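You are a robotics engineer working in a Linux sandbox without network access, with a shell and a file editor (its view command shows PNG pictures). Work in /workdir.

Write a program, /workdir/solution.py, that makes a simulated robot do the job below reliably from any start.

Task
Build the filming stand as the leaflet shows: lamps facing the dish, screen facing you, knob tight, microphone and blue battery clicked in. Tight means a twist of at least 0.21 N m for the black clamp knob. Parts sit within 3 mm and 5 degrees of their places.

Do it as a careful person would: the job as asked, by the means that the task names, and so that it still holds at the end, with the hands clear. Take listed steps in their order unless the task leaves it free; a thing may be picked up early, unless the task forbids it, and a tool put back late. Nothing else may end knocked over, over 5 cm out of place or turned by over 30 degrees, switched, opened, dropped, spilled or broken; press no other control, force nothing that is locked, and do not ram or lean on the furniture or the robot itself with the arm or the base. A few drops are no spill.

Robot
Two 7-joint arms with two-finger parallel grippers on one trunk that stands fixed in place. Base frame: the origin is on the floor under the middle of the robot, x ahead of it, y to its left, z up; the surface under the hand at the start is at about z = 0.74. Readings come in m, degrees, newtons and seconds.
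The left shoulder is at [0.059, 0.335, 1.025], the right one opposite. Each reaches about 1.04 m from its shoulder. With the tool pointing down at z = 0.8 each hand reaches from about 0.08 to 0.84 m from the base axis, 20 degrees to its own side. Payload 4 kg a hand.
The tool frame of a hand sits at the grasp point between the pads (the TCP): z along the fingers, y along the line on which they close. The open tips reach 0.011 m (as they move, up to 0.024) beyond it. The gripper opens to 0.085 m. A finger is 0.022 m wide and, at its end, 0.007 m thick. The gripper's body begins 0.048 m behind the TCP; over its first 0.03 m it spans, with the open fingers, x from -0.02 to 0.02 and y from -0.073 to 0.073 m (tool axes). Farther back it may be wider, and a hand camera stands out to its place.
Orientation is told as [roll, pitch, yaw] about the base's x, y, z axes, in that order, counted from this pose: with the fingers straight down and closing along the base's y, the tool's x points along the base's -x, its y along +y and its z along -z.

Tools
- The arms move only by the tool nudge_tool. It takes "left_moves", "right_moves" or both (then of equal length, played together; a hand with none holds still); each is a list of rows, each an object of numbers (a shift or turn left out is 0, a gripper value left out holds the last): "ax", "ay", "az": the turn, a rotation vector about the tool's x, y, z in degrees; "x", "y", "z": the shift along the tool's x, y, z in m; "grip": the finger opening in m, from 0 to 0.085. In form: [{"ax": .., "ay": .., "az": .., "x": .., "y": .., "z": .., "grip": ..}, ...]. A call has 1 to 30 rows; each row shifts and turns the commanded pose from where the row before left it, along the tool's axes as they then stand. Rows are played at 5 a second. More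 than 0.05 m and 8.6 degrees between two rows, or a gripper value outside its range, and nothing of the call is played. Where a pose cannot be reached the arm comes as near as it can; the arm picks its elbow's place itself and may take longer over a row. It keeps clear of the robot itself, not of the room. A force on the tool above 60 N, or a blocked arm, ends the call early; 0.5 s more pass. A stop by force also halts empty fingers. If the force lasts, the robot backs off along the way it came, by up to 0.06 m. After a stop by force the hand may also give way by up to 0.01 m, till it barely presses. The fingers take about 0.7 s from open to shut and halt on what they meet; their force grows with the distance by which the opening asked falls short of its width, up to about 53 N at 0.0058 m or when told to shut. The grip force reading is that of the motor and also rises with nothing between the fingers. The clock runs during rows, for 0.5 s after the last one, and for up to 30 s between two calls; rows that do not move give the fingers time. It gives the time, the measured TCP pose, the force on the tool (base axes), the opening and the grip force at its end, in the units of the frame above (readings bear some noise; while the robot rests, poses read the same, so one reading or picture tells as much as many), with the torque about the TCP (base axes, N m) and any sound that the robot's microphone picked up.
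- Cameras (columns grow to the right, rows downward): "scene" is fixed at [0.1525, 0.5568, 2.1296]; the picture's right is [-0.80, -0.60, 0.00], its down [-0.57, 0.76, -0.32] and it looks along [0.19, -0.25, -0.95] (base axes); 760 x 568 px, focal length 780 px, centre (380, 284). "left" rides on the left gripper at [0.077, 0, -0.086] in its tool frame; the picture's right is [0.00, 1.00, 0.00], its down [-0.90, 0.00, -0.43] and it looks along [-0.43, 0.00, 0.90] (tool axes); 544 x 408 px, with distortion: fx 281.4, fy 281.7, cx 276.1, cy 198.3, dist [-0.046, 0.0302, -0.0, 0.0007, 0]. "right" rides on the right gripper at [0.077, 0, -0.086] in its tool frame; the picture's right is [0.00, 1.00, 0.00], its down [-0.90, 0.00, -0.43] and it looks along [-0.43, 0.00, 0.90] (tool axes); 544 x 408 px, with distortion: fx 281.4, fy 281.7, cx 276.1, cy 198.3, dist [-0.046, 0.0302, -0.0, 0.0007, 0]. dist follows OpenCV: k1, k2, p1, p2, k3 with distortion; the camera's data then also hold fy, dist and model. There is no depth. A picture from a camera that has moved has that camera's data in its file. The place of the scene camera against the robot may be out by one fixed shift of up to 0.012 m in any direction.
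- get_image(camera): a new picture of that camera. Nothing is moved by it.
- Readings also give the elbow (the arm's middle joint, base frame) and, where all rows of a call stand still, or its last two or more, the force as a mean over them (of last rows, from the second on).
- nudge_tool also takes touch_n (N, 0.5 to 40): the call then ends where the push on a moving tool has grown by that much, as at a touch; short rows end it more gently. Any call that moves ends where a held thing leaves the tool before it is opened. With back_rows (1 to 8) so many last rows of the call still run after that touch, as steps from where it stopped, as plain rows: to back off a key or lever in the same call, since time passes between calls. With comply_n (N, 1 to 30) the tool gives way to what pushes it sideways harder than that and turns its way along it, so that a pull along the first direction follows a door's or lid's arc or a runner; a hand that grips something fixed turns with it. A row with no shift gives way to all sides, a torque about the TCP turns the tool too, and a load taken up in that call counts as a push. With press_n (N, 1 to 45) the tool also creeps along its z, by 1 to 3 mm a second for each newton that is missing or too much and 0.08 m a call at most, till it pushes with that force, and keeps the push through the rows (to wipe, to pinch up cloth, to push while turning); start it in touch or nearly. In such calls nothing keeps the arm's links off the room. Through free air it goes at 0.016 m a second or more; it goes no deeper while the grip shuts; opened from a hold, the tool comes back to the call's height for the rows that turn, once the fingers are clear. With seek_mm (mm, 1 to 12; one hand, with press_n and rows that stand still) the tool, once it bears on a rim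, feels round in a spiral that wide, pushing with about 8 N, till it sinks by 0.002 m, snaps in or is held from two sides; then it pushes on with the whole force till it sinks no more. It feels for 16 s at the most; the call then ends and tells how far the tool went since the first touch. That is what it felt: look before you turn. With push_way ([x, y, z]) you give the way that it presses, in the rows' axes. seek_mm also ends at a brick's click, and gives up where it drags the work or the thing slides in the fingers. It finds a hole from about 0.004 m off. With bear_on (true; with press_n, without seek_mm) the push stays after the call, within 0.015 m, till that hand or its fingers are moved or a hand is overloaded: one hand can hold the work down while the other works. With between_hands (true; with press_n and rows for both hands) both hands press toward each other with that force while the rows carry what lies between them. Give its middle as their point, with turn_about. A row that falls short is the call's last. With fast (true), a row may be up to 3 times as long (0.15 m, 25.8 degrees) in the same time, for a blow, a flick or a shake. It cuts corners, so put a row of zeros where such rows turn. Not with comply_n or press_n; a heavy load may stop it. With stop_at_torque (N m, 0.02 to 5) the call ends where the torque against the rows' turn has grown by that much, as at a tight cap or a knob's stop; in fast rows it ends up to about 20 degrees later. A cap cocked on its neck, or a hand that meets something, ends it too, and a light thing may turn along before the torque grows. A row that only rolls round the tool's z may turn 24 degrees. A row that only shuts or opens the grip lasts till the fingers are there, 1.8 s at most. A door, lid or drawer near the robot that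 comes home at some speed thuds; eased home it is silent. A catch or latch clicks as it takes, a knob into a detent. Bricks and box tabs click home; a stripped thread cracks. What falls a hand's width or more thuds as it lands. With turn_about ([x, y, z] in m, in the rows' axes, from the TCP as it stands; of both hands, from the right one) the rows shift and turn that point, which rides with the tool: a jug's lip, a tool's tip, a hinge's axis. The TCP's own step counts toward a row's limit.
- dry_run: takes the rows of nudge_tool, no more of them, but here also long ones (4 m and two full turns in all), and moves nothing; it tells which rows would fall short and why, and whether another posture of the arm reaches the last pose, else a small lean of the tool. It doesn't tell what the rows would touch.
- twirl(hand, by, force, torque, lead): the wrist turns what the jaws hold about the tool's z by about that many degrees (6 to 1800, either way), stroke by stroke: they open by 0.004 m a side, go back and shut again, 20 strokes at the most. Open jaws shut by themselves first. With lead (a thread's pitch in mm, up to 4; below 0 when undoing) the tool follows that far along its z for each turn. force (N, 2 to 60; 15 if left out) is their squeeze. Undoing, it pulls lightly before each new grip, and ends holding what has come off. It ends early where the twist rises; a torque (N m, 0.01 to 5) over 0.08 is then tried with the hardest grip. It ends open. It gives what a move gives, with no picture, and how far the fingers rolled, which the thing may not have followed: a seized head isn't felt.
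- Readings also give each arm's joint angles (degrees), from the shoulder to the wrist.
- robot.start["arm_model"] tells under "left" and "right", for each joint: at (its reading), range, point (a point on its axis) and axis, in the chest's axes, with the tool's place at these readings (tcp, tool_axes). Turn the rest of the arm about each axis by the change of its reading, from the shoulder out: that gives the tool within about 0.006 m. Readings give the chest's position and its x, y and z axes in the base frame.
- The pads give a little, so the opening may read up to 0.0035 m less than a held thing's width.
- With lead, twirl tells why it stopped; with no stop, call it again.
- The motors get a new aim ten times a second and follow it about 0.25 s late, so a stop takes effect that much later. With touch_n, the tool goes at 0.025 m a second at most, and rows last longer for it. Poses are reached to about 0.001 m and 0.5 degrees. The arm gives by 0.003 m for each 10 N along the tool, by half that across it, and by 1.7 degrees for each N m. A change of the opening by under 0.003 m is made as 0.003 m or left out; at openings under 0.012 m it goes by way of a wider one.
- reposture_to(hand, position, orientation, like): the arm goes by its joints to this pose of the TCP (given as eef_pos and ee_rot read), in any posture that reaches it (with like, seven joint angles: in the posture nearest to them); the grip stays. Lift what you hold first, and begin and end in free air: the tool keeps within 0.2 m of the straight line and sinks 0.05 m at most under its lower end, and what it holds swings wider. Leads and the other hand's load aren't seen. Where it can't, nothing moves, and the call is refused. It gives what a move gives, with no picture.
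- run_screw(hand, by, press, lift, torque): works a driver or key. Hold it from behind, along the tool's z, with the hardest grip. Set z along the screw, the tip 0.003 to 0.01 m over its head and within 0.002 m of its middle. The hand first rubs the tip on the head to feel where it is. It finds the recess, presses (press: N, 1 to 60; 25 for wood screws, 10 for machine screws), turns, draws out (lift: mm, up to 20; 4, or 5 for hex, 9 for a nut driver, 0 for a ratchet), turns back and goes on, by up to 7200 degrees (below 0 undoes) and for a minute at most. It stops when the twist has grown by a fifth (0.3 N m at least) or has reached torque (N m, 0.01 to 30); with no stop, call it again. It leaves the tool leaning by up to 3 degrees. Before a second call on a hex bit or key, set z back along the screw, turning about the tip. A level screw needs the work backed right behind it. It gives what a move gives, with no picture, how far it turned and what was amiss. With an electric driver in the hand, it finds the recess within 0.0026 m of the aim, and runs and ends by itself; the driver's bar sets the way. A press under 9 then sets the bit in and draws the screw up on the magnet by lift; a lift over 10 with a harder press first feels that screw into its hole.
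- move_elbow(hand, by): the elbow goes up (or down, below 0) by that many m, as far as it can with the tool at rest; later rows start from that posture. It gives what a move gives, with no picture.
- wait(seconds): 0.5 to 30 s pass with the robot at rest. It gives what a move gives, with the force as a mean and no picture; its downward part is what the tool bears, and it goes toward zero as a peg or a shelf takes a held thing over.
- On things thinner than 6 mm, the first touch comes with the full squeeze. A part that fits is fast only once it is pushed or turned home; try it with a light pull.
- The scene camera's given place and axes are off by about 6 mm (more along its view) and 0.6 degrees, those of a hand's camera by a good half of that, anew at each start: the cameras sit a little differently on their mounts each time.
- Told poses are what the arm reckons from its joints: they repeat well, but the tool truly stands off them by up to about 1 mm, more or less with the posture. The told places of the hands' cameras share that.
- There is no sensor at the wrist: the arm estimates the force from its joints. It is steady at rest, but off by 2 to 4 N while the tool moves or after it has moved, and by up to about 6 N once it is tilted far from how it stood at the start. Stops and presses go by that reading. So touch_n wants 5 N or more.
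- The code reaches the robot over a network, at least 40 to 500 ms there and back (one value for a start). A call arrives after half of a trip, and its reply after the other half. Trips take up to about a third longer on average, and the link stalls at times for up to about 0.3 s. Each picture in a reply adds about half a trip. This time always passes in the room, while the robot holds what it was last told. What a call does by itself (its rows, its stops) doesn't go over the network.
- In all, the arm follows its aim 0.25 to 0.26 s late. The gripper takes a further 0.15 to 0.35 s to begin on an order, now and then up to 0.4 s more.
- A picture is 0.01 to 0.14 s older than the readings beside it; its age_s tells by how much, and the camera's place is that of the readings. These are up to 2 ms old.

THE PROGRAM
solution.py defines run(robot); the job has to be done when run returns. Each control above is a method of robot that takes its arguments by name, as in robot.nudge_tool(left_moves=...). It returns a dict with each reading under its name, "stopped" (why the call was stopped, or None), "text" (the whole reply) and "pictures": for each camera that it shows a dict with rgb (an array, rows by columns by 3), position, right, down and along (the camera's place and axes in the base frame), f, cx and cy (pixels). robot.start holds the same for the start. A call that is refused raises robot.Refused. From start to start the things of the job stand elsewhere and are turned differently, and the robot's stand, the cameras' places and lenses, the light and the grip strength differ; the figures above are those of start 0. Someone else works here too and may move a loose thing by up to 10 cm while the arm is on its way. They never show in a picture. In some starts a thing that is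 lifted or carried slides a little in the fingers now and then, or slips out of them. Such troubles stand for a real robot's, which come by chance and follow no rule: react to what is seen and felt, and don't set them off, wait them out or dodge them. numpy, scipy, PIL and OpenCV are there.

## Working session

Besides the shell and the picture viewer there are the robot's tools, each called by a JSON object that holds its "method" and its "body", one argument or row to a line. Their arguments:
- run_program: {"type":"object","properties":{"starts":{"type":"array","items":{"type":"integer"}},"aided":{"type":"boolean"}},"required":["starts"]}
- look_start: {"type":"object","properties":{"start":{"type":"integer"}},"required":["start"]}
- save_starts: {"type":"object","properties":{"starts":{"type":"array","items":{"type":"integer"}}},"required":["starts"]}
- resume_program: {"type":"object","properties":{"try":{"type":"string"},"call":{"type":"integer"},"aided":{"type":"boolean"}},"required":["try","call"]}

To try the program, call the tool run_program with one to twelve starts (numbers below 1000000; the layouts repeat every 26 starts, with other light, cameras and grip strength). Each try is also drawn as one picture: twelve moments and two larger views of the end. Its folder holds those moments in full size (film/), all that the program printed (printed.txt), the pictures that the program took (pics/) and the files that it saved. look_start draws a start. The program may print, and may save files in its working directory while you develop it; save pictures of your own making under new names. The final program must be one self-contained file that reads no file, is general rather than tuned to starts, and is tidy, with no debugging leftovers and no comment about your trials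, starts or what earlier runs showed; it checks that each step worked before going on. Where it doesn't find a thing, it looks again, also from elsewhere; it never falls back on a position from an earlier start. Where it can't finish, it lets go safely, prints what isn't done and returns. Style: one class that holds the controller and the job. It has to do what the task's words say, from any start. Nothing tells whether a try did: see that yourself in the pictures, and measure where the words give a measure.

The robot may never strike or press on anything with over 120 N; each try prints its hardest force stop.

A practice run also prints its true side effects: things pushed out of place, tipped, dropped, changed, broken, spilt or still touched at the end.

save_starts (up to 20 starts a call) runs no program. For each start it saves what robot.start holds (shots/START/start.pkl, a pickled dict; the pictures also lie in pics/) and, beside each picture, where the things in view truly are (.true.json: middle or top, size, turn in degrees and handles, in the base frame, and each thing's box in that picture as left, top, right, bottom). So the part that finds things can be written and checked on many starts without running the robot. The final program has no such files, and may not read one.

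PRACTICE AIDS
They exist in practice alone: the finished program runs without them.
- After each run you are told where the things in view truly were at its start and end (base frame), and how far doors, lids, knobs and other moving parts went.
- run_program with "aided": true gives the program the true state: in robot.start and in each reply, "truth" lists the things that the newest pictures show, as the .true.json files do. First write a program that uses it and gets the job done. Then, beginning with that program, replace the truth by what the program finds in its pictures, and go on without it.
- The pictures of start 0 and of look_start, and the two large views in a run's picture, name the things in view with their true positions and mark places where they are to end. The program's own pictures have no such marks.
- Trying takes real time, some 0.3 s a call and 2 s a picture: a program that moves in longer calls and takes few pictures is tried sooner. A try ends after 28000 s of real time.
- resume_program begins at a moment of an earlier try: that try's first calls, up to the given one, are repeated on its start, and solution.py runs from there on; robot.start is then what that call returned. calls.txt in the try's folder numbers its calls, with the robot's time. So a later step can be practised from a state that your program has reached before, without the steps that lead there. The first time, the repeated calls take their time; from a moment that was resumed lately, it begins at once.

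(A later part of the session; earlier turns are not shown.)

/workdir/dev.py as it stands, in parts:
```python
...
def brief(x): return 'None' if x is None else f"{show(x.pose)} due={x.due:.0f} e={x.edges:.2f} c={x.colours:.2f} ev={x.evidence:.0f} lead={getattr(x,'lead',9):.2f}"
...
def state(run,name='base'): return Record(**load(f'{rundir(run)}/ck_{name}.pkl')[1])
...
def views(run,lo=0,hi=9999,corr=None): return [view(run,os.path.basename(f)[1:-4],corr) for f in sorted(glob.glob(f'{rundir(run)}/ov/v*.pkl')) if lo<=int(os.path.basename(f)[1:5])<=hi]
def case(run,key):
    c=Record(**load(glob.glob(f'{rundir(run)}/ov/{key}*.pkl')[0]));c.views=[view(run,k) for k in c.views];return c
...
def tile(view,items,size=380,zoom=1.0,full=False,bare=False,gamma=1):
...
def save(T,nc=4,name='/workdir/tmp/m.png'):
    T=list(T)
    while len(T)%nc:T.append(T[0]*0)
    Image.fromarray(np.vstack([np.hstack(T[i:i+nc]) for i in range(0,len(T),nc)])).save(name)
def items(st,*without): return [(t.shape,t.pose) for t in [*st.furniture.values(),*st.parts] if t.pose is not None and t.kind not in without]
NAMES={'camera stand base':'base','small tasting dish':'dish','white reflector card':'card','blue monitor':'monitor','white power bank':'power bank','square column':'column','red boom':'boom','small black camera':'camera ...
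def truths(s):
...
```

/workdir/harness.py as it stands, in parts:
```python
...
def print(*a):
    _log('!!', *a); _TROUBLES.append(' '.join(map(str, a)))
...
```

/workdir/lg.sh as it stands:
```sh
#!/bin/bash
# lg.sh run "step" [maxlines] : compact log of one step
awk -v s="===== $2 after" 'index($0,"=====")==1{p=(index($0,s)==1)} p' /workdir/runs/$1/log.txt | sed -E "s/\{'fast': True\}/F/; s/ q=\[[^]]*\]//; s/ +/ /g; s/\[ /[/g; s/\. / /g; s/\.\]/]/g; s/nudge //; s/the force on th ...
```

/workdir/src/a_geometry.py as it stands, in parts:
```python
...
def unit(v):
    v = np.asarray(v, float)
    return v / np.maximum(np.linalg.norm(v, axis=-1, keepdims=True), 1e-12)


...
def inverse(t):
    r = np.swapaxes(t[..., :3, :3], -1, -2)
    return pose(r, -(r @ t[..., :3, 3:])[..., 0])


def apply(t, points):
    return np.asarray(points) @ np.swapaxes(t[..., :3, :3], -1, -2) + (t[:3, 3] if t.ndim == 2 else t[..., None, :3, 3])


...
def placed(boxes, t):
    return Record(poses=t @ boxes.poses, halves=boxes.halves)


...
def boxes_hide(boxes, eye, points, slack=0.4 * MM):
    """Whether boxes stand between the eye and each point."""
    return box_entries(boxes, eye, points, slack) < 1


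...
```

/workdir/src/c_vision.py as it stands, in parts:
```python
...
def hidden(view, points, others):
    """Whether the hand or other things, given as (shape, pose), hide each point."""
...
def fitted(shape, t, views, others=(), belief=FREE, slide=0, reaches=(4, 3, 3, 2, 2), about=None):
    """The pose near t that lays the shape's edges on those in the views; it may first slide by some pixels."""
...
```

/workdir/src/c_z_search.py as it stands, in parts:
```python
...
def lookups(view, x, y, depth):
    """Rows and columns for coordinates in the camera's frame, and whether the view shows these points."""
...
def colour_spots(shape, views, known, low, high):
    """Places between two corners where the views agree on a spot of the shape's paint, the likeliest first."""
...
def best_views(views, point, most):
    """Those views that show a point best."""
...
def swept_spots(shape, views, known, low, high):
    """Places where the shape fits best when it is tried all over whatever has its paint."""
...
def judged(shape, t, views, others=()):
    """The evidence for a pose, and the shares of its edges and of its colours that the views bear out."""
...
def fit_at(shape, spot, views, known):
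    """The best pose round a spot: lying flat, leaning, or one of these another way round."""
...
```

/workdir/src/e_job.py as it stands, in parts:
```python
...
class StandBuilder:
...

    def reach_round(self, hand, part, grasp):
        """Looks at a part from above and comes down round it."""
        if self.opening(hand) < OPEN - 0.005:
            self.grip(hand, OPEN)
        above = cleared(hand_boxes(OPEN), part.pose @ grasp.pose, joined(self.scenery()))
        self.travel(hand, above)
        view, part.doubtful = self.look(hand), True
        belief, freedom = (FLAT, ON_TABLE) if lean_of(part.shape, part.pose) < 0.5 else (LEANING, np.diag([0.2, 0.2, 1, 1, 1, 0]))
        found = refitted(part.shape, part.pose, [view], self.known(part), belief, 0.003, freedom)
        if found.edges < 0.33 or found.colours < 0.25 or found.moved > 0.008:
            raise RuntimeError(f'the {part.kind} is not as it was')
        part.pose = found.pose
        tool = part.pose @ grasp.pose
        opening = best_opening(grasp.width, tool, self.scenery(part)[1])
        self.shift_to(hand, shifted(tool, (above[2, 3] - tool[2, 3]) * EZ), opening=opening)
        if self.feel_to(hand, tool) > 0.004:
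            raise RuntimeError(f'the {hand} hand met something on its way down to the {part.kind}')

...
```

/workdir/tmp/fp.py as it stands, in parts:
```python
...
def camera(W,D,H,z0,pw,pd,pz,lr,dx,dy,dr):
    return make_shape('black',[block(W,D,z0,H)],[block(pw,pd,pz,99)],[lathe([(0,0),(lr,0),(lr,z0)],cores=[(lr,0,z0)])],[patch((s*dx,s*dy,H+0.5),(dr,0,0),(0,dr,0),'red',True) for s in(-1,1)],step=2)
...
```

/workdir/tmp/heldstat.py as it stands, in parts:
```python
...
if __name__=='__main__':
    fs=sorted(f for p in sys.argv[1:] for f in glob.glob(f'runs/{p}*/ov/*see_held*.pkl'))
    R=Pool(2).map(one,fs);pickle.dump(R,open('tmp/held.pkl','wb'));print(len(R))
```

```bash
cd /workdir && sed -n 246,345p src/c_z_search.py
```

```text
def fits_from(shape, guesses, views, known, size, freedom=ANYHOW, belief=FREE, count=3):
    """The judged poses that the search and the fit reach from the guesses."""
    poses = narrowed(shape, guesses, views, size, freedom, count)
    return [judged(shape, fitted(shape, t, views, known, belief), views, known) for t in poses]


def best_of(shape, results):
    """The result with the most evidence; its `lead` tells how far ahead of other poses it is."""
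    best = max(results, key=lambda found: found.evidence)
    rivals = [found.evidence for found in results if pose_distances(shape, found.pose[None], best.pose)[0] > 0.5 * shape.radius]
    best.lead = 1 - max(rivals + [0]) / max(best.evidence, 1)
    return best


def levelled(shape, t):
    """The rotation nearest to that of t in which a shape lies flat."""
    r = (t @ shape.symmetries)[:, :3, :3]
    k, axis = np.unravel_index(np.argmax(np.abs(r[:, 2]) - 1e-4 * np.arange(len(r))[:, None]), (len(r), 3))
    return swing(r[k, :, axis] * np.sign(r[k, 2, axis]), EZ) @ t[:3, :3]


def lean_of(shape, t):
    return angle_of(levelled(shape, t).T @ t[:3, :3])


def dropped(shape, t, known):
    """The pose straight above or below t at which the shape touches the table or a board."""
    corners = apply(t, shape.corners)
    return shifted(t, (floor_heights(known, corners) - corners[:, 2]).max() * EZ)


def turned_over(shape, t, turns):
    """Those poses that differ from t, when the shape is turned about its middle in each of the given ways."""
    poses = t @ pose(turns, shape.middle - turns @ shape.middle)
    poses = poses[pose_distances(shape, poses, t) > 0.5 * shape.radius]
    return best_distinct(shape, poses, np.zeros(len(poses)), 0.1 * shape.radius, len(poses))


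def laid_flat(shape, found, views, known):
    """A result with the shape flat on its floor, if the views go nearly as well with that; else the result as it is."""
    r, middle = levelled(shape, found.pose), apply(found.pose, shape.middle)
    flat = pose(r, middle - r @ shape.middle)
    rise = floor_heights(known, middle[None])[0] - apply(flat, shape.corners)[:, 2].min()
    if lean_of(shape, found.pose) > 8 or abs(rise) > 0.005:
        return found
    level = judged(shape, fitted(shape, shifted(flat, rise * EZ), views, known, STANDING), views, known)
    return Record(**{**vars(found), **vars(level)}) if level.evidence > 0.88 * found.evidence - 3 else found


def fit_at(shape, spot, views, known):
    """The best pose round a spot: lying flat, leaning, or one of these another way round."""
    floors = np.unique(floor_heights(known, spot + 0.7 * shape.radius * FACES[:, 2]))
    guesses = np.concatenate([shifted(lying_poses(shape, 10), [*spot[:2], floor]) for floor in floors])
    if spot[2] > floors.max() + shape.radius:
        guesses = np.concatenate([guesses, shifted(guesses, (spot[2] - floors.max() - 0.5 * shape.radius) * EZ)])
    size, results = 0.2 * shape.radius, []
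    for spread, freedom in (([0, 0, 0.3, 1, 1, 0], ON_TABLE), ([1.6, 1.6, 0.3, 0.7, 0.7, 0.5], ANYHOW)):
        starts = scattered(shape, guesses, 1200 // len(guesses) + 9, size, np.diag(spread))
        results += fits_from(shape, starts, views, known, size, freedom)
    best = best_of(shape, results)
    if best.edges > 0.3 or best.edges > 0.18 and best.colours > 0.45:
        others = turned_over(shape, best.pose, QUARTER_TURNS)
        starts = scattered(shape, others, 1400 // len(others), size, np.diag([0.2, 0.2, 0.2, 1, 1, 1]))
        results += fits_from(shape, starts, views, known, 0.6 * size)
        for other in turned_over(shape, best_of(shape, results).pose, turn(np.eye(3), 180)):
            results += [judged(shape, fitted(shape, t, views, known, slide=3), views, known) for t in (other, dropped(shape, other, known))]
        poses, evidence = np.array([found.pose for found in results]), np.array([found.evidence for found in results])
        for t in best_distinct(shape, poses, evidence, 0.5 * shape.radius, 2):
            results += fits_from(shape, scattered(shape, t[None], 500, 0.2 * size, ANYHOW), views, known, 0.2 * size, count=1)
    for found in results:
        found.evidence *= 0.85 if found.pose[2, 3] - dropped(shape, found.pose, known)[2, 3] > 0.003 else 1
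    best = best_of(shape, [found for found in results if not is_buried(shape, found.pose, known)] or results)
    return laid_flat(shape, best, views, known)


def is_buried(shape, t, known):
    """Whether a pose would have the shape sunk in the table or in something else."""
    points = apply(t, shape.skin[::len(shape.skin) // 400 + 1])
    sunk = points[:, 2] < TABLE - 3 * MM
    for other, where in known:
        sunk |= boxes_hold(placed(other.hull if len(other.drums) else other.solids, where), points, 2.5 * MM if other.floor else MM)
        if other is shape and pose_distances(shape, where[None], t)[0] < 0.4 * shape.radius:
            return True
    return sunk.mean() > 0.05


def search(shape, views, known, low, high):
    """The likeliest pose of a loose part between two corners, or None."""
    results = []
    for spot in itertools.chain(*[itertools.islice(spots(shape, views, known, low, high), most)
                                  for spots, most in ((colour_spots, 3), (swept_spots, 6))]):
        near = best_views(views, spot, 8)
        if len(near) > 1:
            found = fit_at(shape, spot, near, known)
            if is_plausible(found) and not is_buried(shape, found.pose, known):
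                results.append(found)
                if is_certain(found):
                    break
```

```bash
cd /workdir && grep -n "^PAINTS" -B3 -A48 src/a_geometry.py | cut -d- -f2- | cut -c1-210; grep -n "def make_view" -A36 src/c_vision.py | cut -d- -f2- | cut -c1-200; grep "find_in\|look_closer" runs/023_start107/log.txt | grep -A1 "power bank" | head -8 | sed 's/  */ /g'
```

```text
RIDGE, GROOVE, SMOOTH, PAINTED = range(4)
ANY_HUE = (0, 360)
106:PAINTS = {  # ranges of hue, saturation and value
    'black': (ANY_HUE, (0, 0.16), (0, 76)), 'charcoal': (ANY_HUE, (0, 0.12), (0, 98)),
    'slate': (ANY_HUE, (0, 0.08), (50, 112)),
    'graphite': (ANY_HUE, (0, 0.11), (62, 135)), 'grey': (ANY_HUE, (0, 0.07), (118, 195)),
    'steel': (ANY_HUE, (0, 0.14), (105, 235)), 'white': (ANY_HUE, (0, 0.16), (165, 256)),
    'beige': ((31, 46), (0.17, 0.3), (150, 240)), 'cream': ((32, 56), (0.14, 0.5), (110, 256)),
    'red': ((-10, 8), (0.5, 1), (50, 256)), 'orange': ((13, 26), (0.6, 1), (90, 256)),
    'yellow': ((43, 58), (0.5, 1), (110, 256)), 'lime': ((70, 100), (0.3, 1), (90, 256)),
    'green': ((85, 160), (0.13, 0.55), (60, 230)), 'blue': ((205, 230), (0.38, 1), (85, 256)),
    'wood': ((20, 34), (0.3, 0.55), (70, 220)), 'navy': ((198, 240), (0.12, 0.8), (40, 180)),
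}


def paint_table(hues, saturations, values):
    """For every tone, how well it goes with a paint (0 to 1)."""
    def inside(x, ends, soft):
        return np.exp(-0.5 * (np.maximum(np.abs(x - np.mean(ends)) - np.ptp(ends) / 2, 0) / soft) ** 2)

    hue, saturation, value = (np.indices((64, 32, 32)).reshape(3, -1) + 0.5) * [[360 / 64], [1 / 32], [8]]
    hue = np.mean(hues) + wrapped(hue - np.mean(hues))
    return inside(hue, hues, 4) * inside(saturation, saturations, 0.035) * inside(value, values, np.where(value > values[1], 0.15, 0.09) * value + 2)


PAINT_TABLES = np.array([paint_table(*ranges) for ranges in PAINTS.values()], np.float32)


def block(width, depth, bottom, top, x=0, y=0):
    return np.array([[x - width / 2, y - depth / 2, bottom], [x + width / 2, y + depth / 2, top]], float)


def filled_cells(blocks, pockets):
    """Cuts space at every face and tells which cells are solid."""
    every = np.array(list(blocks) + list(pockets))
    cuts = [np.unique(every[:, :, a].round(6)) for a in range(3)]
    middles = np.stack(np.meshgrid(*[(c[1:] + c[:-1]) / 2 for c in cuts], indexing='ij'), -1)
    solid = np.zeros(middles.shape[:3], bool)
    for boxes, value in ((blocks, True), (pockets, False)):
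        for low, high in boxes:
            solid[((middles > low) & (middles < high)).all(-1)] = value
    return cuts, solid


def cell_edges(cuts, solid):
    """Straight edges as (start, end, normal, other normal, kind)."""
    edges = []
    for a in range(3):
        b, c = (a + 1) % 3, (a + 2) % 3
        s = np.pad(solid, 1).transpose(b, c, a).astype(int)
        code = s[:-1, :-1] + 2 * s[1:, :-1] + 4 * s[:-1, 1:] + 8 * s[1:, 1:]
61:def make_view(picture, hand, tool, blinds, correction=np.eye(4)):
    """A picture with its camera; `told` is the camera's place as the robot gives it, blinds are the hands."""
    image = cv2.GaussianBlur(np.ascontiguousarray(picture['rgb']).astype(np.float32), (0, 0), 0.6)
    told = camera_pose(picture)
    view = Record(image=image, told=told, camera=told @ correction, hand=hand, tool=tool, blinds=blinds,
                  focal=np.array([picture['f'], picture.get('fy', picture['f'])]),
                  centre=np.array([picture['cx'], picture['cy']]) - 0.5,
                  dist=np.array(picture.get('dist', [0] * 5), float), size=np.array(image.shape[1::-1]),
                  distances=oriented_distances(image))
    view.blind_depths = blind_depths(view)
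    view.tones = colour_tones(balanced_colours(image, view.blind_depths))
    return view


def project(view, points):
    """Pixels of points, and their depths."""
    local = (points - view.camera[:3, 3]) @ view.camera[:3, :3]
    depth = local[..., 2]
    x, y = np.moveaxis(np.clip(local[..., :2] / np.maximum(depth, 1e-3)[..., None], -2, 2), -1, 0)
    k1, k2, p1, p2, k3 = view.dist
    r2 = x * x + y * y
    gain = 1 + r2 * (k1 + r2 * (k2 + r2 * k3))
    bent = np.stack([x * gain + 2 * p1 * x * y + p2 * (r2 + 2 * x * x),
                     y * gain + 2 * p2 * x * y + p1 * (r2 + 2 * y * y)], -1)
    return bent * view.focal + view.centre, depth


def in_picture(view, pixels, depth, border=3):
    return (depth > 0.02) & ((pixels > border) & (pixels < view.size - 1 - border)).all(-1)


def sampled(image, pixels):
    """Values of an image at an (n, m, 2) array of pixels."""
    pixels = pixels.astype(np.float32)
    return cv2.remap(image, pixels[..., 0], pixels[..., 1], cv2.INTER_LINEAR, borderMode=cv2.BORDER_REPLICATE)


 > find_in power bank@None [28] [ 0.43 -0.6 ] [0.96 0.72] <function is_certain at 0x7f23
 < find_in cpu=9.5 None
 > find_in power bank@None [28] [ 0.43 -0.6 ] [0.96 0.72] <function is_plausible at 0x7f
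 < find_in cpu=9.7 None
 > find_in power bank@None [22] [ 0.43 -0.6 ] [0.96 0.72] <function is_certain at 0x7f23
 < find_in cpu=8.2 None
 > find_in power bank@None [22] [ 0.43 -0.6 ] [0.96 0.72] <function is_plausible at 0x7f
 < find_in cpu=8.4 None
```

```bash
cd /workdir && cat > tmp/pb.py <<'E'
from dev import *
r='023_start107';st=state(r);V=views(r,0,70,st.corrections)[:28];sh=SHAPES['power bank'];known=items(st)
t=at(802,561,740,-31);spot=apply(t,sh.middle);near=best_views(V,spot,8)
print(len(near),brief(judged(sh,fitted(sh,t,near,known),near,known)));print(brief(fit_at(sh,spot,near,known)))
low,high=[0.43,-0.6,TABLE+0.007],[0.96,0.72,TABLE+0.007+0.088]
print([s.round(3) for s in itertools.islice(colour_spots(sh,V,known,low,high),12)])
print([s.round(3) for s in itertools.islice(swept_spots(sh,V,known,low,high),12)])
save([tile(v,[(sh,t)],size=250,zoom=0.5) for v in near],4)
E
python tmp/pb.py
```

```text
8 [803.3 562.4 738.7] [  0.3  -0.1 -30.9] due=1700 e=0.58 c=0.58 ev=329 lead=9.00
[802.4 561.6 740. ] [ -0.   -0.  149.2] due=1711 e=0.57 c=0.59 ev=329 lead=0.69
[array([0.78, 0.62, 0.75]), array([0.75, 0.59, 0.78]), array([0.72, 0.56, 0.81]), array([0.69, 0.53, 0.83]), array([0.82, 0.65, 0.75]), array([ 0.48, -0.11,  0.75]), array([0.75, 0.65, 0.75]), array([0.96, 0.24, 0.82]), array([0.79, 0.58, 0.77]), array([0.83, 0.6 , 0.75]), array([0.71, 0.6 , 0.78]), array([0.78, 0.67, 0.75])]
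[array([0.48, 0.62, 0.76]), array([0.74, 0.61, 0.76]), array([0.78, 0.61, 0.76]), array([0.6 , 0.61, 0.76]), array([0.69, 0.61, 0.76]), array([0.52, 0.44, 0.77]), array([0.58, 0.26, 0.77]), array([0.53, 0.51, 0.77]), array([0.65, 0.61, 0.76]), array([0.51, 0.59, 0.76]), array([0.56, 0.61, 0.76]), array([0.62, 0.26, 0.77])]
```

View /workdir/tmp/m.png

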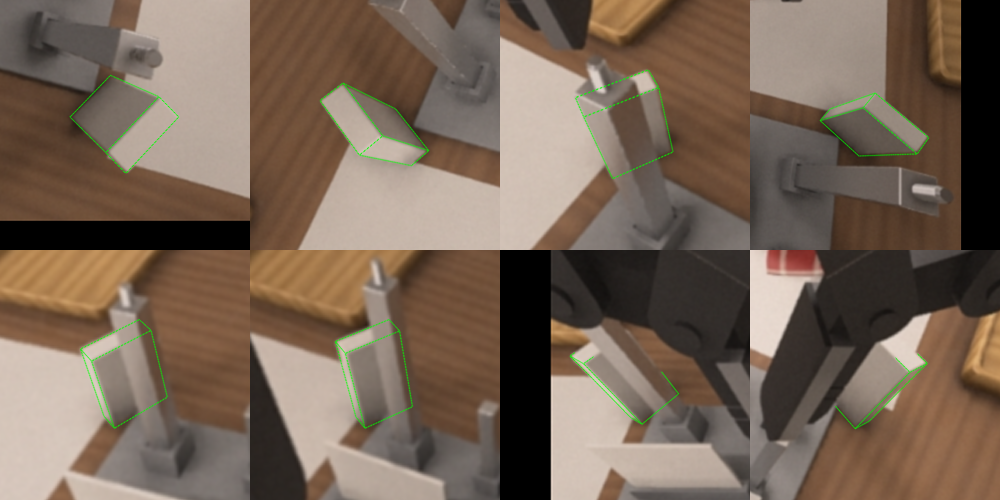

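```bash
cd /workdir && grep -n "def balanced_colours" -A24 src/c_vision.py | cut -d- -f2- | cut -c1-200; cat > tmp/tones.py <<'E'
from dev import *
import collections
D=collections.defaultdict(list)
for f in sorted(glob.glob('runs/0[12][73]*/ov/0*.pkl')):
    tag='held' if 'see_held' in f else 'free' if 'reach_round' in f or 'seated' in f else None
    kind=f.split('_')[-1][:-4]
    if not tag or kind in('base','boom','dish','monitor'): continue
    c=case(f.split('/')[1],os.path.basename(f)[:8]);sh,t=c.shape,c.pose
    if len(c.views)>2 or judged(sh,t,c.views,c.known).edges<(0.5 if kind!='windshield' else 0.3): continue
    for v in c.views:
        eye=v.camera[:3,3];P=apply(t,sh.skin);N=sh.skin_normals@t[:3,:3].T;a=np.sum(unit(eye-P)*N,1)
        row,col,seen=lookups(v,*apply(inverse(v.camera),P).T);i=np.nonzero(seen&(a>0.3)&(sh.skin_paints==list(PAINTS).index(sh.paint)))[0];i=i[::len(i)//40+1]
        i=i[~hidden(v,P[i],c.known)&~boxes_hide(placed(sh.solids,t),eye,P[i])]
        for k in i: D[kind,tag,'up' if N[k,2]>0.6 else 'side'].append(np.unravel_index(v.tones[row[k],col[k]],(64,32,32)))
for k,v in sorted(D.items()):
    v=(np.array(v)+0.5)*(360/64,1/32,8);print(k,len(v),'s',np.percentile(v[:,1],[10,50,90]).round(2),'v',np.percentile(v[:,2],[5,20,50,80,95]).round())
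E
python tmp/tones.py
```

```text
28:def balanced_colours(image, blind_depths):
    """The picture less its camera's colour cast, which shows on the dark fingers of the hand."""
    fingers = cv2.erode((blind_depths < 0.16).astype(np.uint8), np.ones((3, 3), np.uint8)).repeat(CELL, 0).repeat(CELL, 1)
    pixels = image[(fingers > 0) & (image.max(-1) < 90)] + 0.5
    gains = FINGER_TINT / np.median(pixels / pixels[:, 1:2], 0) if len(pixels) > 500 else np.ones(3)
    return np.minimum(image * gains, 255 * gains.min()).astype(np.float32)


def colour_tones(image):
    """Every pixel's hue, saturation and value as one index, with the table's wood brought to a set brightness."""
    hue, _, value = cv2.split(cv2.cvtColor(image, cv2.COLOR_RGB2HSV))
    saturation = (value - image.min(-1)) / (value + 15)
    wood = value[(hue > 20) & (hue < 34) & (saturation > 0.31) & (saturation < 0.46)]
    gain = np.clip(150 / np.median(wood), 0.75, 1.25) if len(wood) > 3000 else 1
    levels = [(hue * 64 / 360).astype(int) % 64, (saturation * 32).astype(int), np.minimum(value * gain / 8, 31).astype(int)]
    return np.ravel_multi_index(levels, (64, 32, 32)).astype(np.uint16)


def cell_rays(view):
    """For each cell of a few pixels, the point at unit depth that it looks at."""
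    pixels = (np.indices(view.size[::-1] // CELL)[::-1].transpose(1, 2, 0) + 0.5) * CELL
    matrix = np.array([[view.focal[0], 0, view.centre[0]], [0, view.focal[1], view.centre[1]], [0, 0, 1]])
    flat = cv2.undistortPoints(pixels.reshape(-1, 1, 2), matrix, view.dist).reshape(pixels.shape)
    return apply(view.camera, np.dstack([flat, np.ones(flat.shape[:2])]))

('bluebattery', 'free', 'side') 423 s [0.36 0.48 0.58] v [ 60.  84. 108. 148. 188.]
('bluebattery', 'free', 'up') 680 s [0.45 0.52 0.55] v [180. 196. 204. 220. 236.]
('bluebattery', 'held', 'side') 375 s [0.36 0.52 0.58] v [ 84. 124. 164. 188. 206.]
('bluebattery', 'held', 'up') 461 s [0.2  0.42 0.52] v [ 44.  84. 140. 196. 236.]
('camera', 'free', 'side') 310 s [0.05 0.08 0.14] v [44. 52. 68. 76. 84.]
('camera', 'free', 'up') 575 s [0.02 0.02 0.05] v [ 60.  68.  76. 100. 124.]
('camera', 'held', 'side') 810 s [0.02 0.05 0.23] v [44. 52. 68. 76. 84.]
('camera', 'held', 'up') 601 s [0.02 0.02 0.05] v [ 44.  52.  60.  84. 116.]
('card', 'free', 'up') 768 s [0.02 0.05 0.05] v [212. 236. 252. 252. 252.]
('card', 'held', 'side') 705 s [0.02 0.05 0.11] v [172. 188. 212. 236. 244.]
('card', 'held', 'up') 569 s [0.02 0.02 0.05] v [ 36.  68. 196. 236. 252.]
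('column', 'free', 'side') 567 s [0.02 0.05 0.08] v [100. 116. 132. 140. 156.]
('column', 'free', 'up') 243 s [0.02 0.05 0.08] v [132. 156. 180. 233. 252.]
('column', 'held', 'side') 1101 s [0.02 0.08 0.14] v [100. 108. 140. 156. 172.]
('column', 'held', 'up') 139 s [0.02 0.05 0.08] v [ 60.  89. 124. 148. 172.]
('diffuser', 'free', 'side') 373 s [0.02 0.14 0.2 ] v [140. 180. 196. 220. 247.]
('diffuser', 'free', 'up') 660 s [0.02 0.02 0.05] v [196. 204. 228. 252. 252.]
('diffuser', 'held', 'side') 1404 s [0.02 0.14 0.2 ] v [156. 180. 204. 236. 252.]
('diffuser', 'held', 'up') 584 s [0.05 0.14 0.17] v [ 36.  68. 108. 188. 228.]
('head', 'free', 'side') 1260 s [0.02 0.05 0.11] v [ 60.  76.  84. 116. 124.]
('head', 'free', 'up') 1087 s [0.02 0.02 0.05] v [ 84. 108. 116. 132. 156.]
('head', 'held', 'side') 2032 s [0.02 0.02 0.08] v [ 68.  76.  84. 108. 124.]
('head', 'held', 'up') 1278 s [0.02 0.02 0.05] v [ 60.  76. 100. 124. 148.]
('knob', 'free', 'side') 361 s [0.02 0.05 0.11] v [36. 44. 60. 68. 84.]
('knob', 'free', 'up') 665 s [0.02 0.02 0.05] v [ 60.  68.  76. 100. 108.]
('knob', 'held', 'side') 622 s [0.02 0.05 0.14] v [36. 52. 60. 68. 84.]
('knob', 'held', 'up') 661 s [0.02 0.02 0.05] v [ 36.  44.  60.  92. 108.]
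('microphone', 'free', 'side') 288 s [0.02 0.05 0.14] v [44. 52. 60. 68. 81.]
('microphone', 'free', 'up') 317 s [0.02 0.02 0.08] v [ 60.  60.  68.  84. 108.]
('microphone', 'held', 'side') 764 s [0.02 0.05 0.14] v [28. 36. 52. 68. 84.]
('microphone', 'held', 'up') 184 s [0.02 0.05 0.08] v [28. 28. 44. 52. 68.]
('powerbank', 'free', 'side') 245 s [0.08 0.11 0.14] v [148. 164. 188. 196. 242.]
('powerbank', 'free', 'up') 689 s [0.02 0.02 0.05] v [204. 228. 244. 252. 252.]
('powerbank', 'held', 'side') 1110 s [0.02 0.08 0.11] v [148. 180. 196. 220. 244.]
('powerbank', 'held', 'up') 422 s [0.02 0.05 0.08] v [100. 132. 184. 234. 252.]
('stalk', 'free', 'side') 1296 s [0.02 0.02 0.23] v [ 68.  84. 132. 140. 156.]
('stalk', 'free', 'up') 374 s [0.02 0.02 0.05] v [196. 217. 236. 252. 252.]
('stalk', 'held', 'side') 2171 s [0.02 0.11 0.23] v [ 68.  76. 100. 140. 164.]
('stalk', 'held', 'up') 278 s [0.02 0.02 0.05] v [ 68. 132. 180. 212. 245.]
('windshield', 'free', 'side') 880 s [0.58 0.64 0.67] v [108. 140. 172. 204. 228.]
('windshield', 'free', 'up') 1446 s [0.58 0.67 0.67] v [156. 180. 204. 228. 244.]
('windshield', 'held', 'side') 304 s [0.52 0.64 0.67] v [ 92. 124. 172. 204. 228.]
('windshield', 'held', 'up') 256 s [0.36 0.58 0.67] v [ 52.  68. 108. 164. 212.]
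('yellowbattery', 'free', 'side') 970 s [0.45 0.64 0.73] v [ 76. 108. 140. 172. 212.]
('yellowbattery', 'free', 'up') 733 s [0.52 0.64 0.7 ] v [204. 220. 236. 252. 252.]
('yellowbattery', 'held', 'side') 2302 s [0.55 0.67 0.77] v [108. 148. 180. 220. 244.]
('yellowbattery', 'held', 'up') 787 s [0.48 0.61 0.73] v [ 92. 140. 172. 204. 244.]
```

{"method": "resume_program", "body": {
  "try": "022_start107",
  "call": 314
}}

```text
start 107: the program ran to its end; ended at 565 s after 3 calls; force stops 0; side effects: fr left is still touched; picture: runs/031_start107/film.png
truly, at the start (base frame, m): camera stand base middle [0.668, 0.08, 0.772], turned -90.0 degrees; small tasting dish middle [0.487, 0.265, 0.763], turned -64.0 degrees; white reflector card middle [0.668, 0.465, 0.79], turned -90.0 degrees; blue monitor middle [0.668, 0.31, 0.807], turned -90.0 degrees; white power bank middle [0.802, 0.561, 0.782], turned -31.0 degrees; square column middle [0.748, 0.495, 0.843], turned -90.0 degrees; red boom middle [0.582, 0.437, 0.766], turned -14.0 degrees; small black camera middle [0.615, -0.449, 0.76], turned 156.0 degrees; orange windshield middle [0.565, -0.455, 0.759], turned -169.0 degrees; lamp stalk middle [0.748, 0.41, 0.795], turned -90.0 degrees; grey lamp head middle [0.552, -0.104, 0.775], turned -128.0 degrees; yellow lamp battery middle [0.783, -0.408, 0.76], turned -58.0 degrees; lamp diffuser middle [0.734, -0.134, 0.781], turned -86.0 degrees; lamp stalk middle [0.748, 0.35, 0.795], turned -90.0 degrees; grey lamp head middle [0.449, -0.292, 0.77], turned -118.0 degrees; yellow lamp battery middle [0.487, -0.185, 0.77], turned -149.0 degrees
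truly, at the end (base frame, m): camera stand base middle [0.547, 0.076, 0.772], turned -90.0 degrees; small tasting dish middle [0.518, 0.076, 0.768], turned 10.0 degrees; white reflector card middle [0.571, 0.076, 0.795], turned -90.0 degrees; blue monitor middle [0.62, 0.154, 0.812], turned -90.0 degrees; white power bank middle [0.619, -0.002, 0.797], turned -90.0 degrees; square column middle [0.743, 0.486, 0.876], turned -89.0 degrees; red boom middle [0.581, 0.437, 0.788], turned -14.0 degrees; small black camera middle [0.615, -0.449, 0.76], turned 156.0 degrees; orange windshield middle [0.565, -0.455, 0.759], turned -169.0 degrees; lamp stalk middle [0.557, -0.167, 0.795], turned -150.0 degrees; grey lamp head middle [0.552, -0.104, 0.775], turned -128.0 degrees; yellow lamp battery middle [0.783, -0.408, 0.76], turned -58.0 degrees; lamp diffuser middle [0.734, -0.134, 0.781], turned -86.0 degrees; grey lamp head middle [0.449, -0.292, 0.77], turned -118.0 degrees; yellow lamp battery middle [0.487, -0.185, 0.77], turned -149.0 degrees; lamp diffuser middle [0.74, -0.223, 0.781], turned -86.0 degrees
```

```bash
cd /workdir && grep -v "^right\|chest\|elbow" runs/031_start107/log.txt | head -7; python -c "
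from PIL import Image; import numpy as np
f=['030_start107/now_left','030_start107/now_right','031_start107/now_left']
a=[np.array(Image.open('runs/'+x+'.png').convert('RGB')) for x in f]
Image.fromarray(np.hstack(a)).save('tmp/m.png')"; sed -n 98,275p src/c_vision.py | grep -v "^$" | head -125
```

```text
clock: 564.1
left_eef_pos: [0.6662, 0.4644, 0.8061]
left_ee_rot: [3.5, 45.3, -87.1]
left_wrist_force: [0.2, 0.2, -11.3]
left_wrist_torque: [0.18, 0.01, 0.26]
left_width: 0.0145
left_grasp_force: 41.1
def facing_weights(shape, eye):
    """How well each edge sample should show from an eye (or eyes) given in the shape's frame."""
    sight = unit(eye[..., None, :] - shape.points)
    a, b = np.sum(sight * shape.normals[0], -1), np.sum(sight * shape.normals[1], -1)
    high, low = np.maximum(a, b), np.minimum(a, b)
    ridge = np.where(high > 0.03, np.where(np.abs(low) < 0.1, 0.5, 1.0), 0)
    return np.choose(shape.kinds, [ridge, 0.3 * (low > 0.15), 1.0 * (high * low < 0), 1.0 * (low > 0.15)])
def hidden(view, points, others):
    """Whether the hand or other things, given as (shape, pose), hide each point."""
    eye = view.camera[:3, 3]
    out = boxes_hide(view.blinds, eye, points, 0)
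    if len(points):
        middle = points.mean(0)
        way, spread = middle - eye, np.linalg.norm(points - middle, axis=1).max()
        for shape, t in others:
            offset = apply(t, shape.middle) - eye
            nearest = np.clip(offset @ way / (way @ way), 0, 1) * way
            if np.linalg.norm(offset - nearest) < shape.radius + spread:
                out |= shape_hides(shape, t, eye, points)
    return out
def visible_edges(view, shape, t, others=()):
    """Indices and weights of the edge samples that a view shows."""
    eye = view.camera[:3, 3]
    weights = facing_weights(shape, apply(inverse(t), eye))
    index = np.nonzero(weights)[0]
    points = apply(t, shape.points[index])
    keep = in_picture(view, *project(view, points))
    index, points = index[keep], points[keep]
    index = index[~hidden(view, points, [(shape, t), *others])]
    return index, weights[index]
def edge_frames(view, points, tangents):
    """Pixels of edge points, the edge's direction and normal there, and pixels per metre along it."""
    pixels = project(view, points)[0]
    step = project(view, points + tangents * 1e-4)[0] - pixels
    along = unit(step)
    return pixels, along, along[..., ::-1] * (-1, 1), np.linalg.norm(step, axis=-1) / 1e-4
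def edge_offsets(view, pixels, along, normal, reach, rising):
    """Distance along the normal to the likeliest edge in the picture, and how distinct that is (0 to 1)."""
    steps = np.arange(-np.ceil(reach) - 1.5, np.ceil(reach) + 1.6, 0.5)
    line = pixels[:, None] + steps[:, None] * normal[:, None]
    profile = sum(sampled(view.image, line + side * along[:, None]) for side in (-1.2, 0, 1.2)) / 3
    change = profile[:, 2:] - profile[:, :-2]
    slope = np.linalg.norm(change, axis=-1) * np.where(change.sum(-1) * rising[:, None] < 0, 0.1, 1)
    level = profile[:, 1:-1].mean(-1)
    before, here, after = slope[:, :-2], slope[:, 1:-1], slope[:, 2:]
    contrast = (here / (0.05 * level[:, 1:-1] + 3.5)) ** 2
    strength = np.where((here >= before) & (here > after), contrast / (1 + contrast), 0)
    places = steps[2:-2] + 0.25 * (before - after) / np.minimum(before - 2 * here + after, -1e-6)
    best = np.argmax(strength * (1 + 0.1 * np.log1p(contrast)) / (1 + (places / reach * 1.5) ** 2), axis=1)
    rows = np.arange(len(best))
    return np.where(strength[rows, best] > 0, places[rows, best], reach), strength[rows, best]
def direction_bins(along):
    return np.round(np.arctan2(along[..., 1], along[..., 0]) * 8 / np.pi).astype(int) % 8
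def closeness(spread):
    """A table that turns stored edge distances into scores."""
    return np.exp(-0.5 * (np.arange(256) / 8 / spread) ** 2).astype(np.float32)
def picture_shift(view, shape, t, seen, reach):
    """The shift in the picture that lays the seen edge samples best on its edges."""
    index, weights = [a[::len(a) // 300 + 1] for a in seen]
    pixels, along, _, scale = edge_frames(view, apply(t, shape.points[index]), shape.tangents[index] @ t[:3, :3].T)
    shifts = np.array(list(itertools.product(range(-reach, reach + 1), repeat=2)))
    x, y = np.clip(pixels.round().astype(int) + shifts[:, None], 0, view.size - 1).transpose(2, 0, 1)
    scores = closeness(1.2)[view.distances[direction_bins(along), y, x]] @ (weights * scale * shape.lengths[index])
    return shifts[np.argmax(scores * (1 - 0.05 * np.sum(shifts ** 2, 1) / reach ** 2))]
def edge_terms(view, shape, t, seen, reach, shift=(0, 0)):
    """For the seen edge samples: world points, gradient of their offset, offset, distinctness and length."""
    index, weights = seen
    points = apply(t, shape.points[index])
    pixels, along, normal, scale = edge_frames(view, points, shape.tangents[index] @ t[:3, :3].T)
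    gradient = np.sum((project(view, points + np.eye(3)[:, None] * 1e-5)[0] - pixels) * normal, -1).T / 1e-5
    rising = np.sum(gradient * (shape.lit[index] @ t[:3, :3].T), 1)
    offsets, strength = edge_offsets(view, pixels + shift, along, normal, reach, rising)
    lengths = weights * scale * shape.lengths[index]
    return Record(points=points, gradient=gradient, offsets=offsets + normal @ shift, strength=strength, lengths=lengths,
                  weights=np.minimum(lengths / 4, 1) * strength / (1 + (offsets / (0.3 * reach)) ** 2) ** 2)
def motion_rows(terms, about):
    return np.hstack([np.cross(terms.points - about, terms.gradient), terms.gradient])
def spreads(tilt, yaw, across, height, axes=np.eye(3)):
    """The weight matrix of a belief about a pose, from its spreads in degrees and millimetres."""
    frame = np.kron(np.eye(2), axes)
    return frame @ np.diag(np.r_[np.radians([tilt, tilt, yaw]), np.array([across, across, height]) * MM] ** -2) @ frame.T
STANDING = spreads(0.02, 10, 20, 0.02)
FREE = spreads(10, 10, 10, 10)
VIEW_ERROR = spreads(0.03, 0.03, 0.35, 0.35)
def view_equations(rows, camera_rows, terms):
    """Normal equations of one view, allowing for the small error in its camera's place."""
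    weighted = np.hstack([rows, camera_rows]).T * np.concatenate([e.weights for e in terms])
    matrix, vector = weighted @ np.hstack([rows, camera_rows]), weighted @ np.concatenate([e.offsets for e in terms])
    gain = matrix[:-6, -6:] @ np.linalg.inv(matrix[-6:, -6:] + VIEW_ERROR)
    return matrix[:-6, :-6] - gain @ matrix[-6:, :-6], vector[:-6] - gain @ vector[-6:]
def fitted(shape, t, views, others=(), belief=FREE, slide=0, reaches=(4, 3, 3, 2, 2), about=None):
    """The pose near t that lays the shape's edges on those in the views; it may first slide by some pixels."""
    about, moved = apply(t, shape.middle) if about is None else about, np.zeros(6)
    for k, reach in enumerate(reaches):
        if k % 3 == 0:
            seen = [visible_edges(view, shape, t, others) for view in views]
        matrix, vector = belief.copy(), -belief @ moved
        for view, edges in zip(views, seen):
            if len(edges[0]) > 5:
                shift = picture_shift(view, shape, t, edges, slide) if slide and not k else (0, 0)
                terms = edge_terms(view, shape, t, edges, reach, shift)
                more = view_equations(motion_rows(terms, about), motion_rows(terms, view.camera[:3, 3]), [terms])
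                matrix, vector = matrix + more[0], vector + more[1]
        change = np.linalg.solve(matrix, vector)
        t, about, moved = twisted(t, change, about), about + change[3:], moved + change
    return t
def calibrate(views, things, mounts, others=(), slides=(12, 6, 3, 0, 0, 0, 0)):
    """Adjusts the corrections of the cameras' mounts together with the poses of things that stand on the table."""
    beliefs = [STANDING] * len(things) + [spreads(0.7, 0.7, 5, 5)] * len(mounts)
    size, hands = 6 * len(beliefs), list(mounts)
    for slide in slides:
        matrix, vector = np.zeros((size, size)), np.zeros(size)
        for k, belief in enumerate(beliefs):
            matrix[6 * k:6 * k + 6, 6 * k:6 * k + 6] = belief
        for k, hand in enumerate(hands, len(things)):
            vector[6 * k:6 * k + 6] = -beliefs[k] @ np.r_[rotation_vector(mounts[hand][:3, :3]), mounts[hand][:3, 3]]
        for view in views:
            view.camera = view.told @ mounts[view.hand]
            rows, camera_rows, terms, slot = [], [], [], 6 * (len(things) + hands.index(view.hand))
            for k, thing in enumerate(things):
                seen = visible_edges(view, thing.shape, thing.pose, others)
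                if len(seen[0]) > 80:
                    shift = picture_shift(view, thing.shape, thing.pose, seen, slide) if slide else (0, 0)
                    terms.append(edge_terms(view, thing.shape, thing.pose, seen, 3 if slide else 2, shift))
                    camera_rows.append(-motion_rows(terms[-1], view.camera[:3, 3]) @ np.kron(np.eye(2), view.camera[:3, :3]))
```

View /workdir/tmp/m.png

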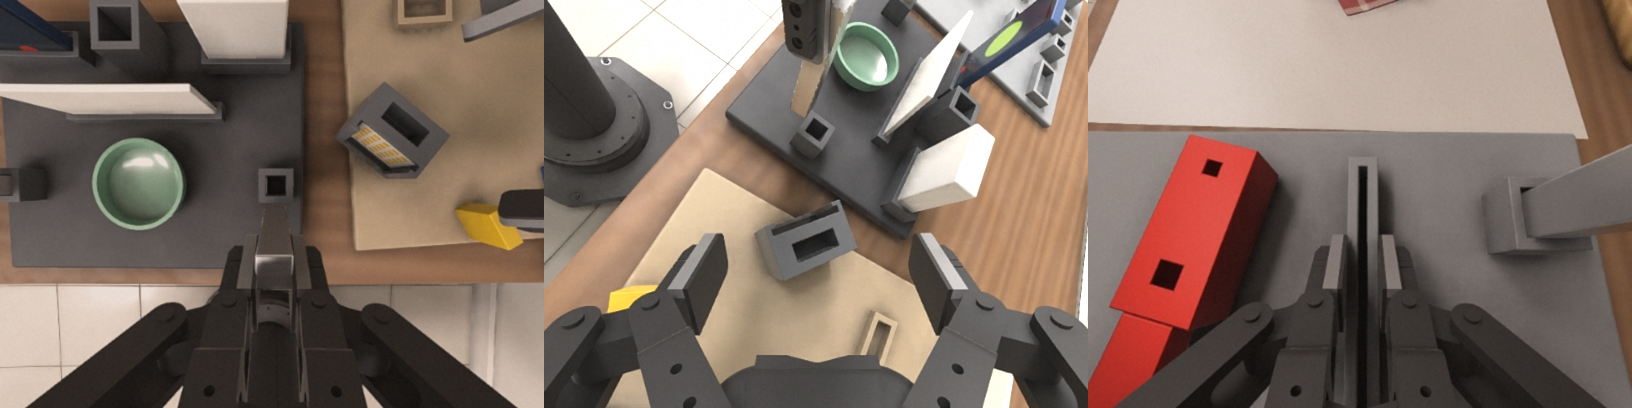

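```bash
cd /workdir && for r in 023_start126 023_start109 023_start111 023_start112 023_start122 023_start124; do echo "== $r"; W=150 ./lg.sh $r windshield 400 | grep -B2 -A0 "!! \|^ *> insert\|^ *> pass_over" | grep -v "^--\|> insert\|> pass" | cut -c1-130 | head -${N:-22}; W=150 ./lg.sh $r windshield 400 | grep "> reach_round" | sed 's/> reach_round//'; done; grep -n "def grasps_of" -A52 src/d_grasp.py | cut -d- -f2-
```

```text
== 023_start126
#471 r n=2 p=[551.8 -233.1 779.7] r=[0 -15 178] F=[0 0.2 1.5] w=25.8 g=6 
#472 r n=4 p=[552.2 -232.9 809.3] r=[0 -15 178] F=[0.1 0.5 1.1] w=22.0 g=0 STOP stopped in row 4 (right hand): the held thing left
!! windshield: the windshield slipped out of the right hand
#489 r n=2 p=[555.5 -237.3 778.1] r=[0 -15 148] F=[0.9 0.6 1.8] w=19.4 g=34 
#490 r n=4 p=[554.7 -236.8 807.7] r=[0 -15 148] F=[-1.2 0.2 0.4] w=24.3 g=0 
!! windshield: the windshield slipped out of the right hand
> free_hand right
 #491 r n=4 p=[555.7 -236.6 822 ] r=[0 -15 148] F=[-1 0.5 1.2] w=21.7 g=0 STOP stopped in row 1 (right hand): the held thing left 
!! the right hand did not arrive: stopped in row 1 (right hand): the held thing left the tool; the commanded pose is now the measu
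#515 r n=2 p=[551.6 -234.3 779.5] r=[0 15 -25] F=[0.9 0.1 1 ] w=22.8 g=30 
#516 r n=4 p=[552 -233.7 809.3] r=[0 15 -25] F=[0.7 0.1 1.5] w=31.9 g=0 STOP stopped in row 4 (right hand): the held thing left th
!! windshield: the windshield slipped out of the right hand
#534 l n=2 p=[542.6 -230.3 780 ] r=[0 15 162] F=[0.1 -1.1 6.1] w=22.4 g=12 
#535 l n=4 p=[543.5 -230.7 808.1] r=[0 15 162] F=[-1.8 -1.4 0.1] w=22.4 g=0 STOP stopped in row 3 (left hand): the held thing left
!! windshield: the windshield slipped out of the left hand
#551 r n=2 p=[547.9 -230.7 780.9] r=[0 15 145] F=[0.8 0.1 1.1] w=28.5 g=20 STOP stopped in row 2 (right hand): the held thing left
#552 r n=4 p=[547.8 -230.6 810.5] r=[0 15 145] F=[0.4 0.5 0.1] w=23.6 g=5 
 #553 r n=16 p=[549.5 -214.2 852.7] r=[0 15 147] F=[0.1 0.3 0.1] w=22.4 g=0 STOP stopped in row 3 (right hand): the held thing lef
!! windshield: the windshield slipped out of the right hand
#582 l n=2 p=[544 -228.5 778.9] r=[0 -15 -27] F=[-2.8 -1.1 3.7] w=23.9 g=9 
#583 l n=4 p=[544.3 -228.8 808.9] r=[0 -15 -27] F=[-2 0.3 1 ] w=23.9 g=9 
 right windshield@[547.8 -232.1 750 ][0 0 -2.5] grasp([4.4 0 29.3][180 15 0] w=32 c=0.7)
 right windshield@[547.5 -232.3 750 ][0 0 -31.7] grasp([9.2 0 28 ][180 15 0] w=32 c=1.0)
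 right windshield@[547.3 -232.6 750 ][0 0 -24.9] grasp([4.4 0 29.3][180 -15 180] w=32 c=0.7)
 left windshield@[547.3 -232.2 750 ][0 0 162.1] grasp([4.4 0 29.3][180 -15 180] w=32 c=0.7)
 right windshield@[547.1 -231.3 750 ][0 0 54.6] grasp([0 0.5 30.5][-180 -15 -90] w=32 c=0.8)
 left windshield@[547.9 -230.9 750 ][0 0 -27.4] grasp([-4.4 0 29.3][180 15 180] w=32 c=0.7)
== 023_start109
#584 r n=2 p=[647.8 -291.9 778.4] r=[0 -15 56] F=[-3.8 2.7 3.4] w=28.9 g=0 
#585 r n=2 p=[647.8 -292 778.7] r=[0 -15 56] F=[-4 3.7 3.2] w=48.5 g=0 
!! windshield: the right hand did not get hold of the windshield
#604 r n=2 p=[649.2 -292.1 779.3] r=[0 15 -118] F=[-3.9 0.2 9.6] w=20.7 g=34 
#605 r n=4 p=[650.2 -291.4 795.3] r=[0 15 -118] F=[-4 1.4 1 ] w=23.2 g=12 STOP stopped in row 2 (right hand): the held thing left 
!! windshield: the right hand did not arrive: stopped in row 2 (right hand): the held thing left the tool; the commanded pose is n
#636 r n=2 p=[471.4 -233.3 779.6] r=[0 15 61] F=[-1.3 2.1 2.3] w=23.9 g=8 
#637 r n=4 p=[471.1 -233.7 809.5] r=[0 15 61] F=[-1.7 1.8 -1 ] w=23.9 g=8 
 right windshield@[651.3 -287.9 750 ][0 0 56.6] grasp([-4.4 0 29.3][180 15 180] w=32 c=0.7)
 right windshield@[651.1 -287.5 750 ][0 0 152.5] grasp([0 4.4 29.3][-180 -15 -90] w=32 c=0.7)
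 right windshield@[469 -236.8 750 ][0 0 61.2] grasp([4.4 0 29.3][180 -15 180] w=32 c=0.7)
== 023_start111
#494 r n=2 p=[694.1 -443.5 780.4] r=[1 15 -100] F=[0 1.1 0.3] w=24.0 g=6 
#495 r n=4 p=[694.3 -442.8 810.2] r=[1 15 -100] F=[0.2 0.8 -1.8] w=24.0 g=6 
 right windshield@[695.5 -438.7 750.4][1.1 0.6 -100.3] grasp([4.4 0 29.3][180 -15 180] w=32 c=0.7)
== 023_start112
#509 r n=2 p=[636.4 -404.8 780.6] r=[0 15 -144] F=[-1 1.6 1.8] w=24.5 g=6 
#510 r n=4 p=[636.8 -404.9 810.1] r=[0 15 -144] F=[0.4 1.9 -1.6] w=24.5 g=6 
 right windshield@[639.7 -403.1 750 ][0 0 36.9] grasp([-4.4 0 29.3][180 -15 0] w=32 c=0.7)
== 023_start122
#518 r n=2 p=[443.8 -203.3 779.2] r=[0 15 -73] F=[0.9 1.9 1.4] w=24.4 g=8 
#519 r n=4 p=[443.7 -203.2 808.6] r=[0 15 -73] F=[0 0.1 1.8] w=24.4 g=7 
 right windshield@[442.4 -198.6 750 ][0 0 -73.5] grasp([4.4 0 29.3][180 -15 180] w=32 c=0.7)
== 023_start124
#530 l n=2 p=[488.6 -41.7 779.7] r=[0 -15 130] F=[2.1 -1 2.1] w=24.4 g=7 
#531 l n=4 p=[488.6 -41.1 809.6] r=[0 -15 130] F=[1.9 -1.7 0.8] w=24.4 g=7 
 left windshield@[486.1 -39 750 ][0 0 130.7] grasp([-4.4 0 29.3][180 15 180] w=32 c=0.7)
60:def grasps_of(kind):
    """Every way to hold a part in which the hand touches it with the pads alone."""
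    shape, columns = SHAPES[kind], []
    for face in gripping_faces(shape):
        rows = list(face_grasps(face, shape.skin.mean(0))) if len(face.points) else []
        if rows:
            poses, costs, levers = map(np.array, zip(*rows))
            free = box_gaps(finger_boxes(face.width + 2 * MM), poses, shape.hull, MM) > 0
            free[free] = box_gaps(joined([link_boxes(face.width), WRIST]), poses[free], shape.hull, 0.006) > 0.005
            shut = face.width - 0.01 if kind == FOAM else face.width - 0.003 if face.edgewise else 0.0
            columns.append((poses[free], costs[free], levers[free], np.full(free.sum(), face.width), np.full(free.sum(), shut)))
    return Record(**dict(zip(('pose', 'cost', 'lever', 'width', 'shut'), map(np.concatenate, zip(*columns)))))


def chosen(grasps, which):
    """One grasp, or some, out of a set."""
    return Record(**{name: values[which] for name, values in vars(grasps).items()})


def crowding(widths, tools, ground, others):
    """What it costs that the hand comes near to things at these tool poses; infinite where it would touch."""
    costs = np.full(len(tools), np.inf)
    for width in np.unique(widths):
        opening = min(width + PLAY, OPEN)
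        fingers, body = joined([finger_boxes(width), finger_boxes(opening)]), joined([link_boxes(opening), WRIST])
        index = np.nonzero(widths == width)[0]
        index = index[box_gaps(fingers, tools[index], ground, 2 * MM) > 0.9 * MM]
        gaps = box_gaps(finger_boxes(opening), tools[index], others, 0.007)
        index, gaps = index[gaps > 1.5 * MM], gaps[gaps > 1.5 * MM]
        more = box_gaps(body, tools[index], joined([ground, others]), 0.014)
        costs[index] = np.where(more > 0.004, ((0.007 - gaps) / 0.004) ** 2 + ((0.014 - more) / 0.007) ** 2, np.inf)
    return costs


def is_screened(tools, points, others):
    """Whether something stands between the hand's camera, a little above each tool pose, and each point."""
    eyes, blocked = apply(tools, MOUNT[None, :3, 3])[:, 0] + 0.02 * EZ, np.zeros(len(tools), bool)
    for first in range(0, len(tools), 1000):
        part = slice(first, first + 1000)
        blocked[part] = boxes_hide(others, eyes[part], points[part] + 0.012 * EZ)
    return blocked


def grasp_options(arms, shape, grasps, poses, ground, others, steepest, easy_tilt):
    """Tool poses for each grasp of a part at each pose, and for each hand what they cost."""
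    tools = poses[None] @ grasps.pose[:, None]
    tilts = angle_between(tools[..., :3, 2], -EZ)
    levers = (tools[..., :2, :3] @ grasps.lever[:, None, :, None])[..., 0]
    shared = (tilts / easy_tilt) ** 2 + 0.5 * np.sum(levers ** 2, -1) / 0.04 ** 2
    costs, g_p = {}, np.nonzero(tilts < steepest)
    for hand, arm in arms.items():
        costs[hand] = np.full(tilts.shape, np.inf)
        beyond = np.maximum(-tools[..., 1, 3][g_p] * np.sign(arm.points[1, 1]) - 0.1, 0)
```

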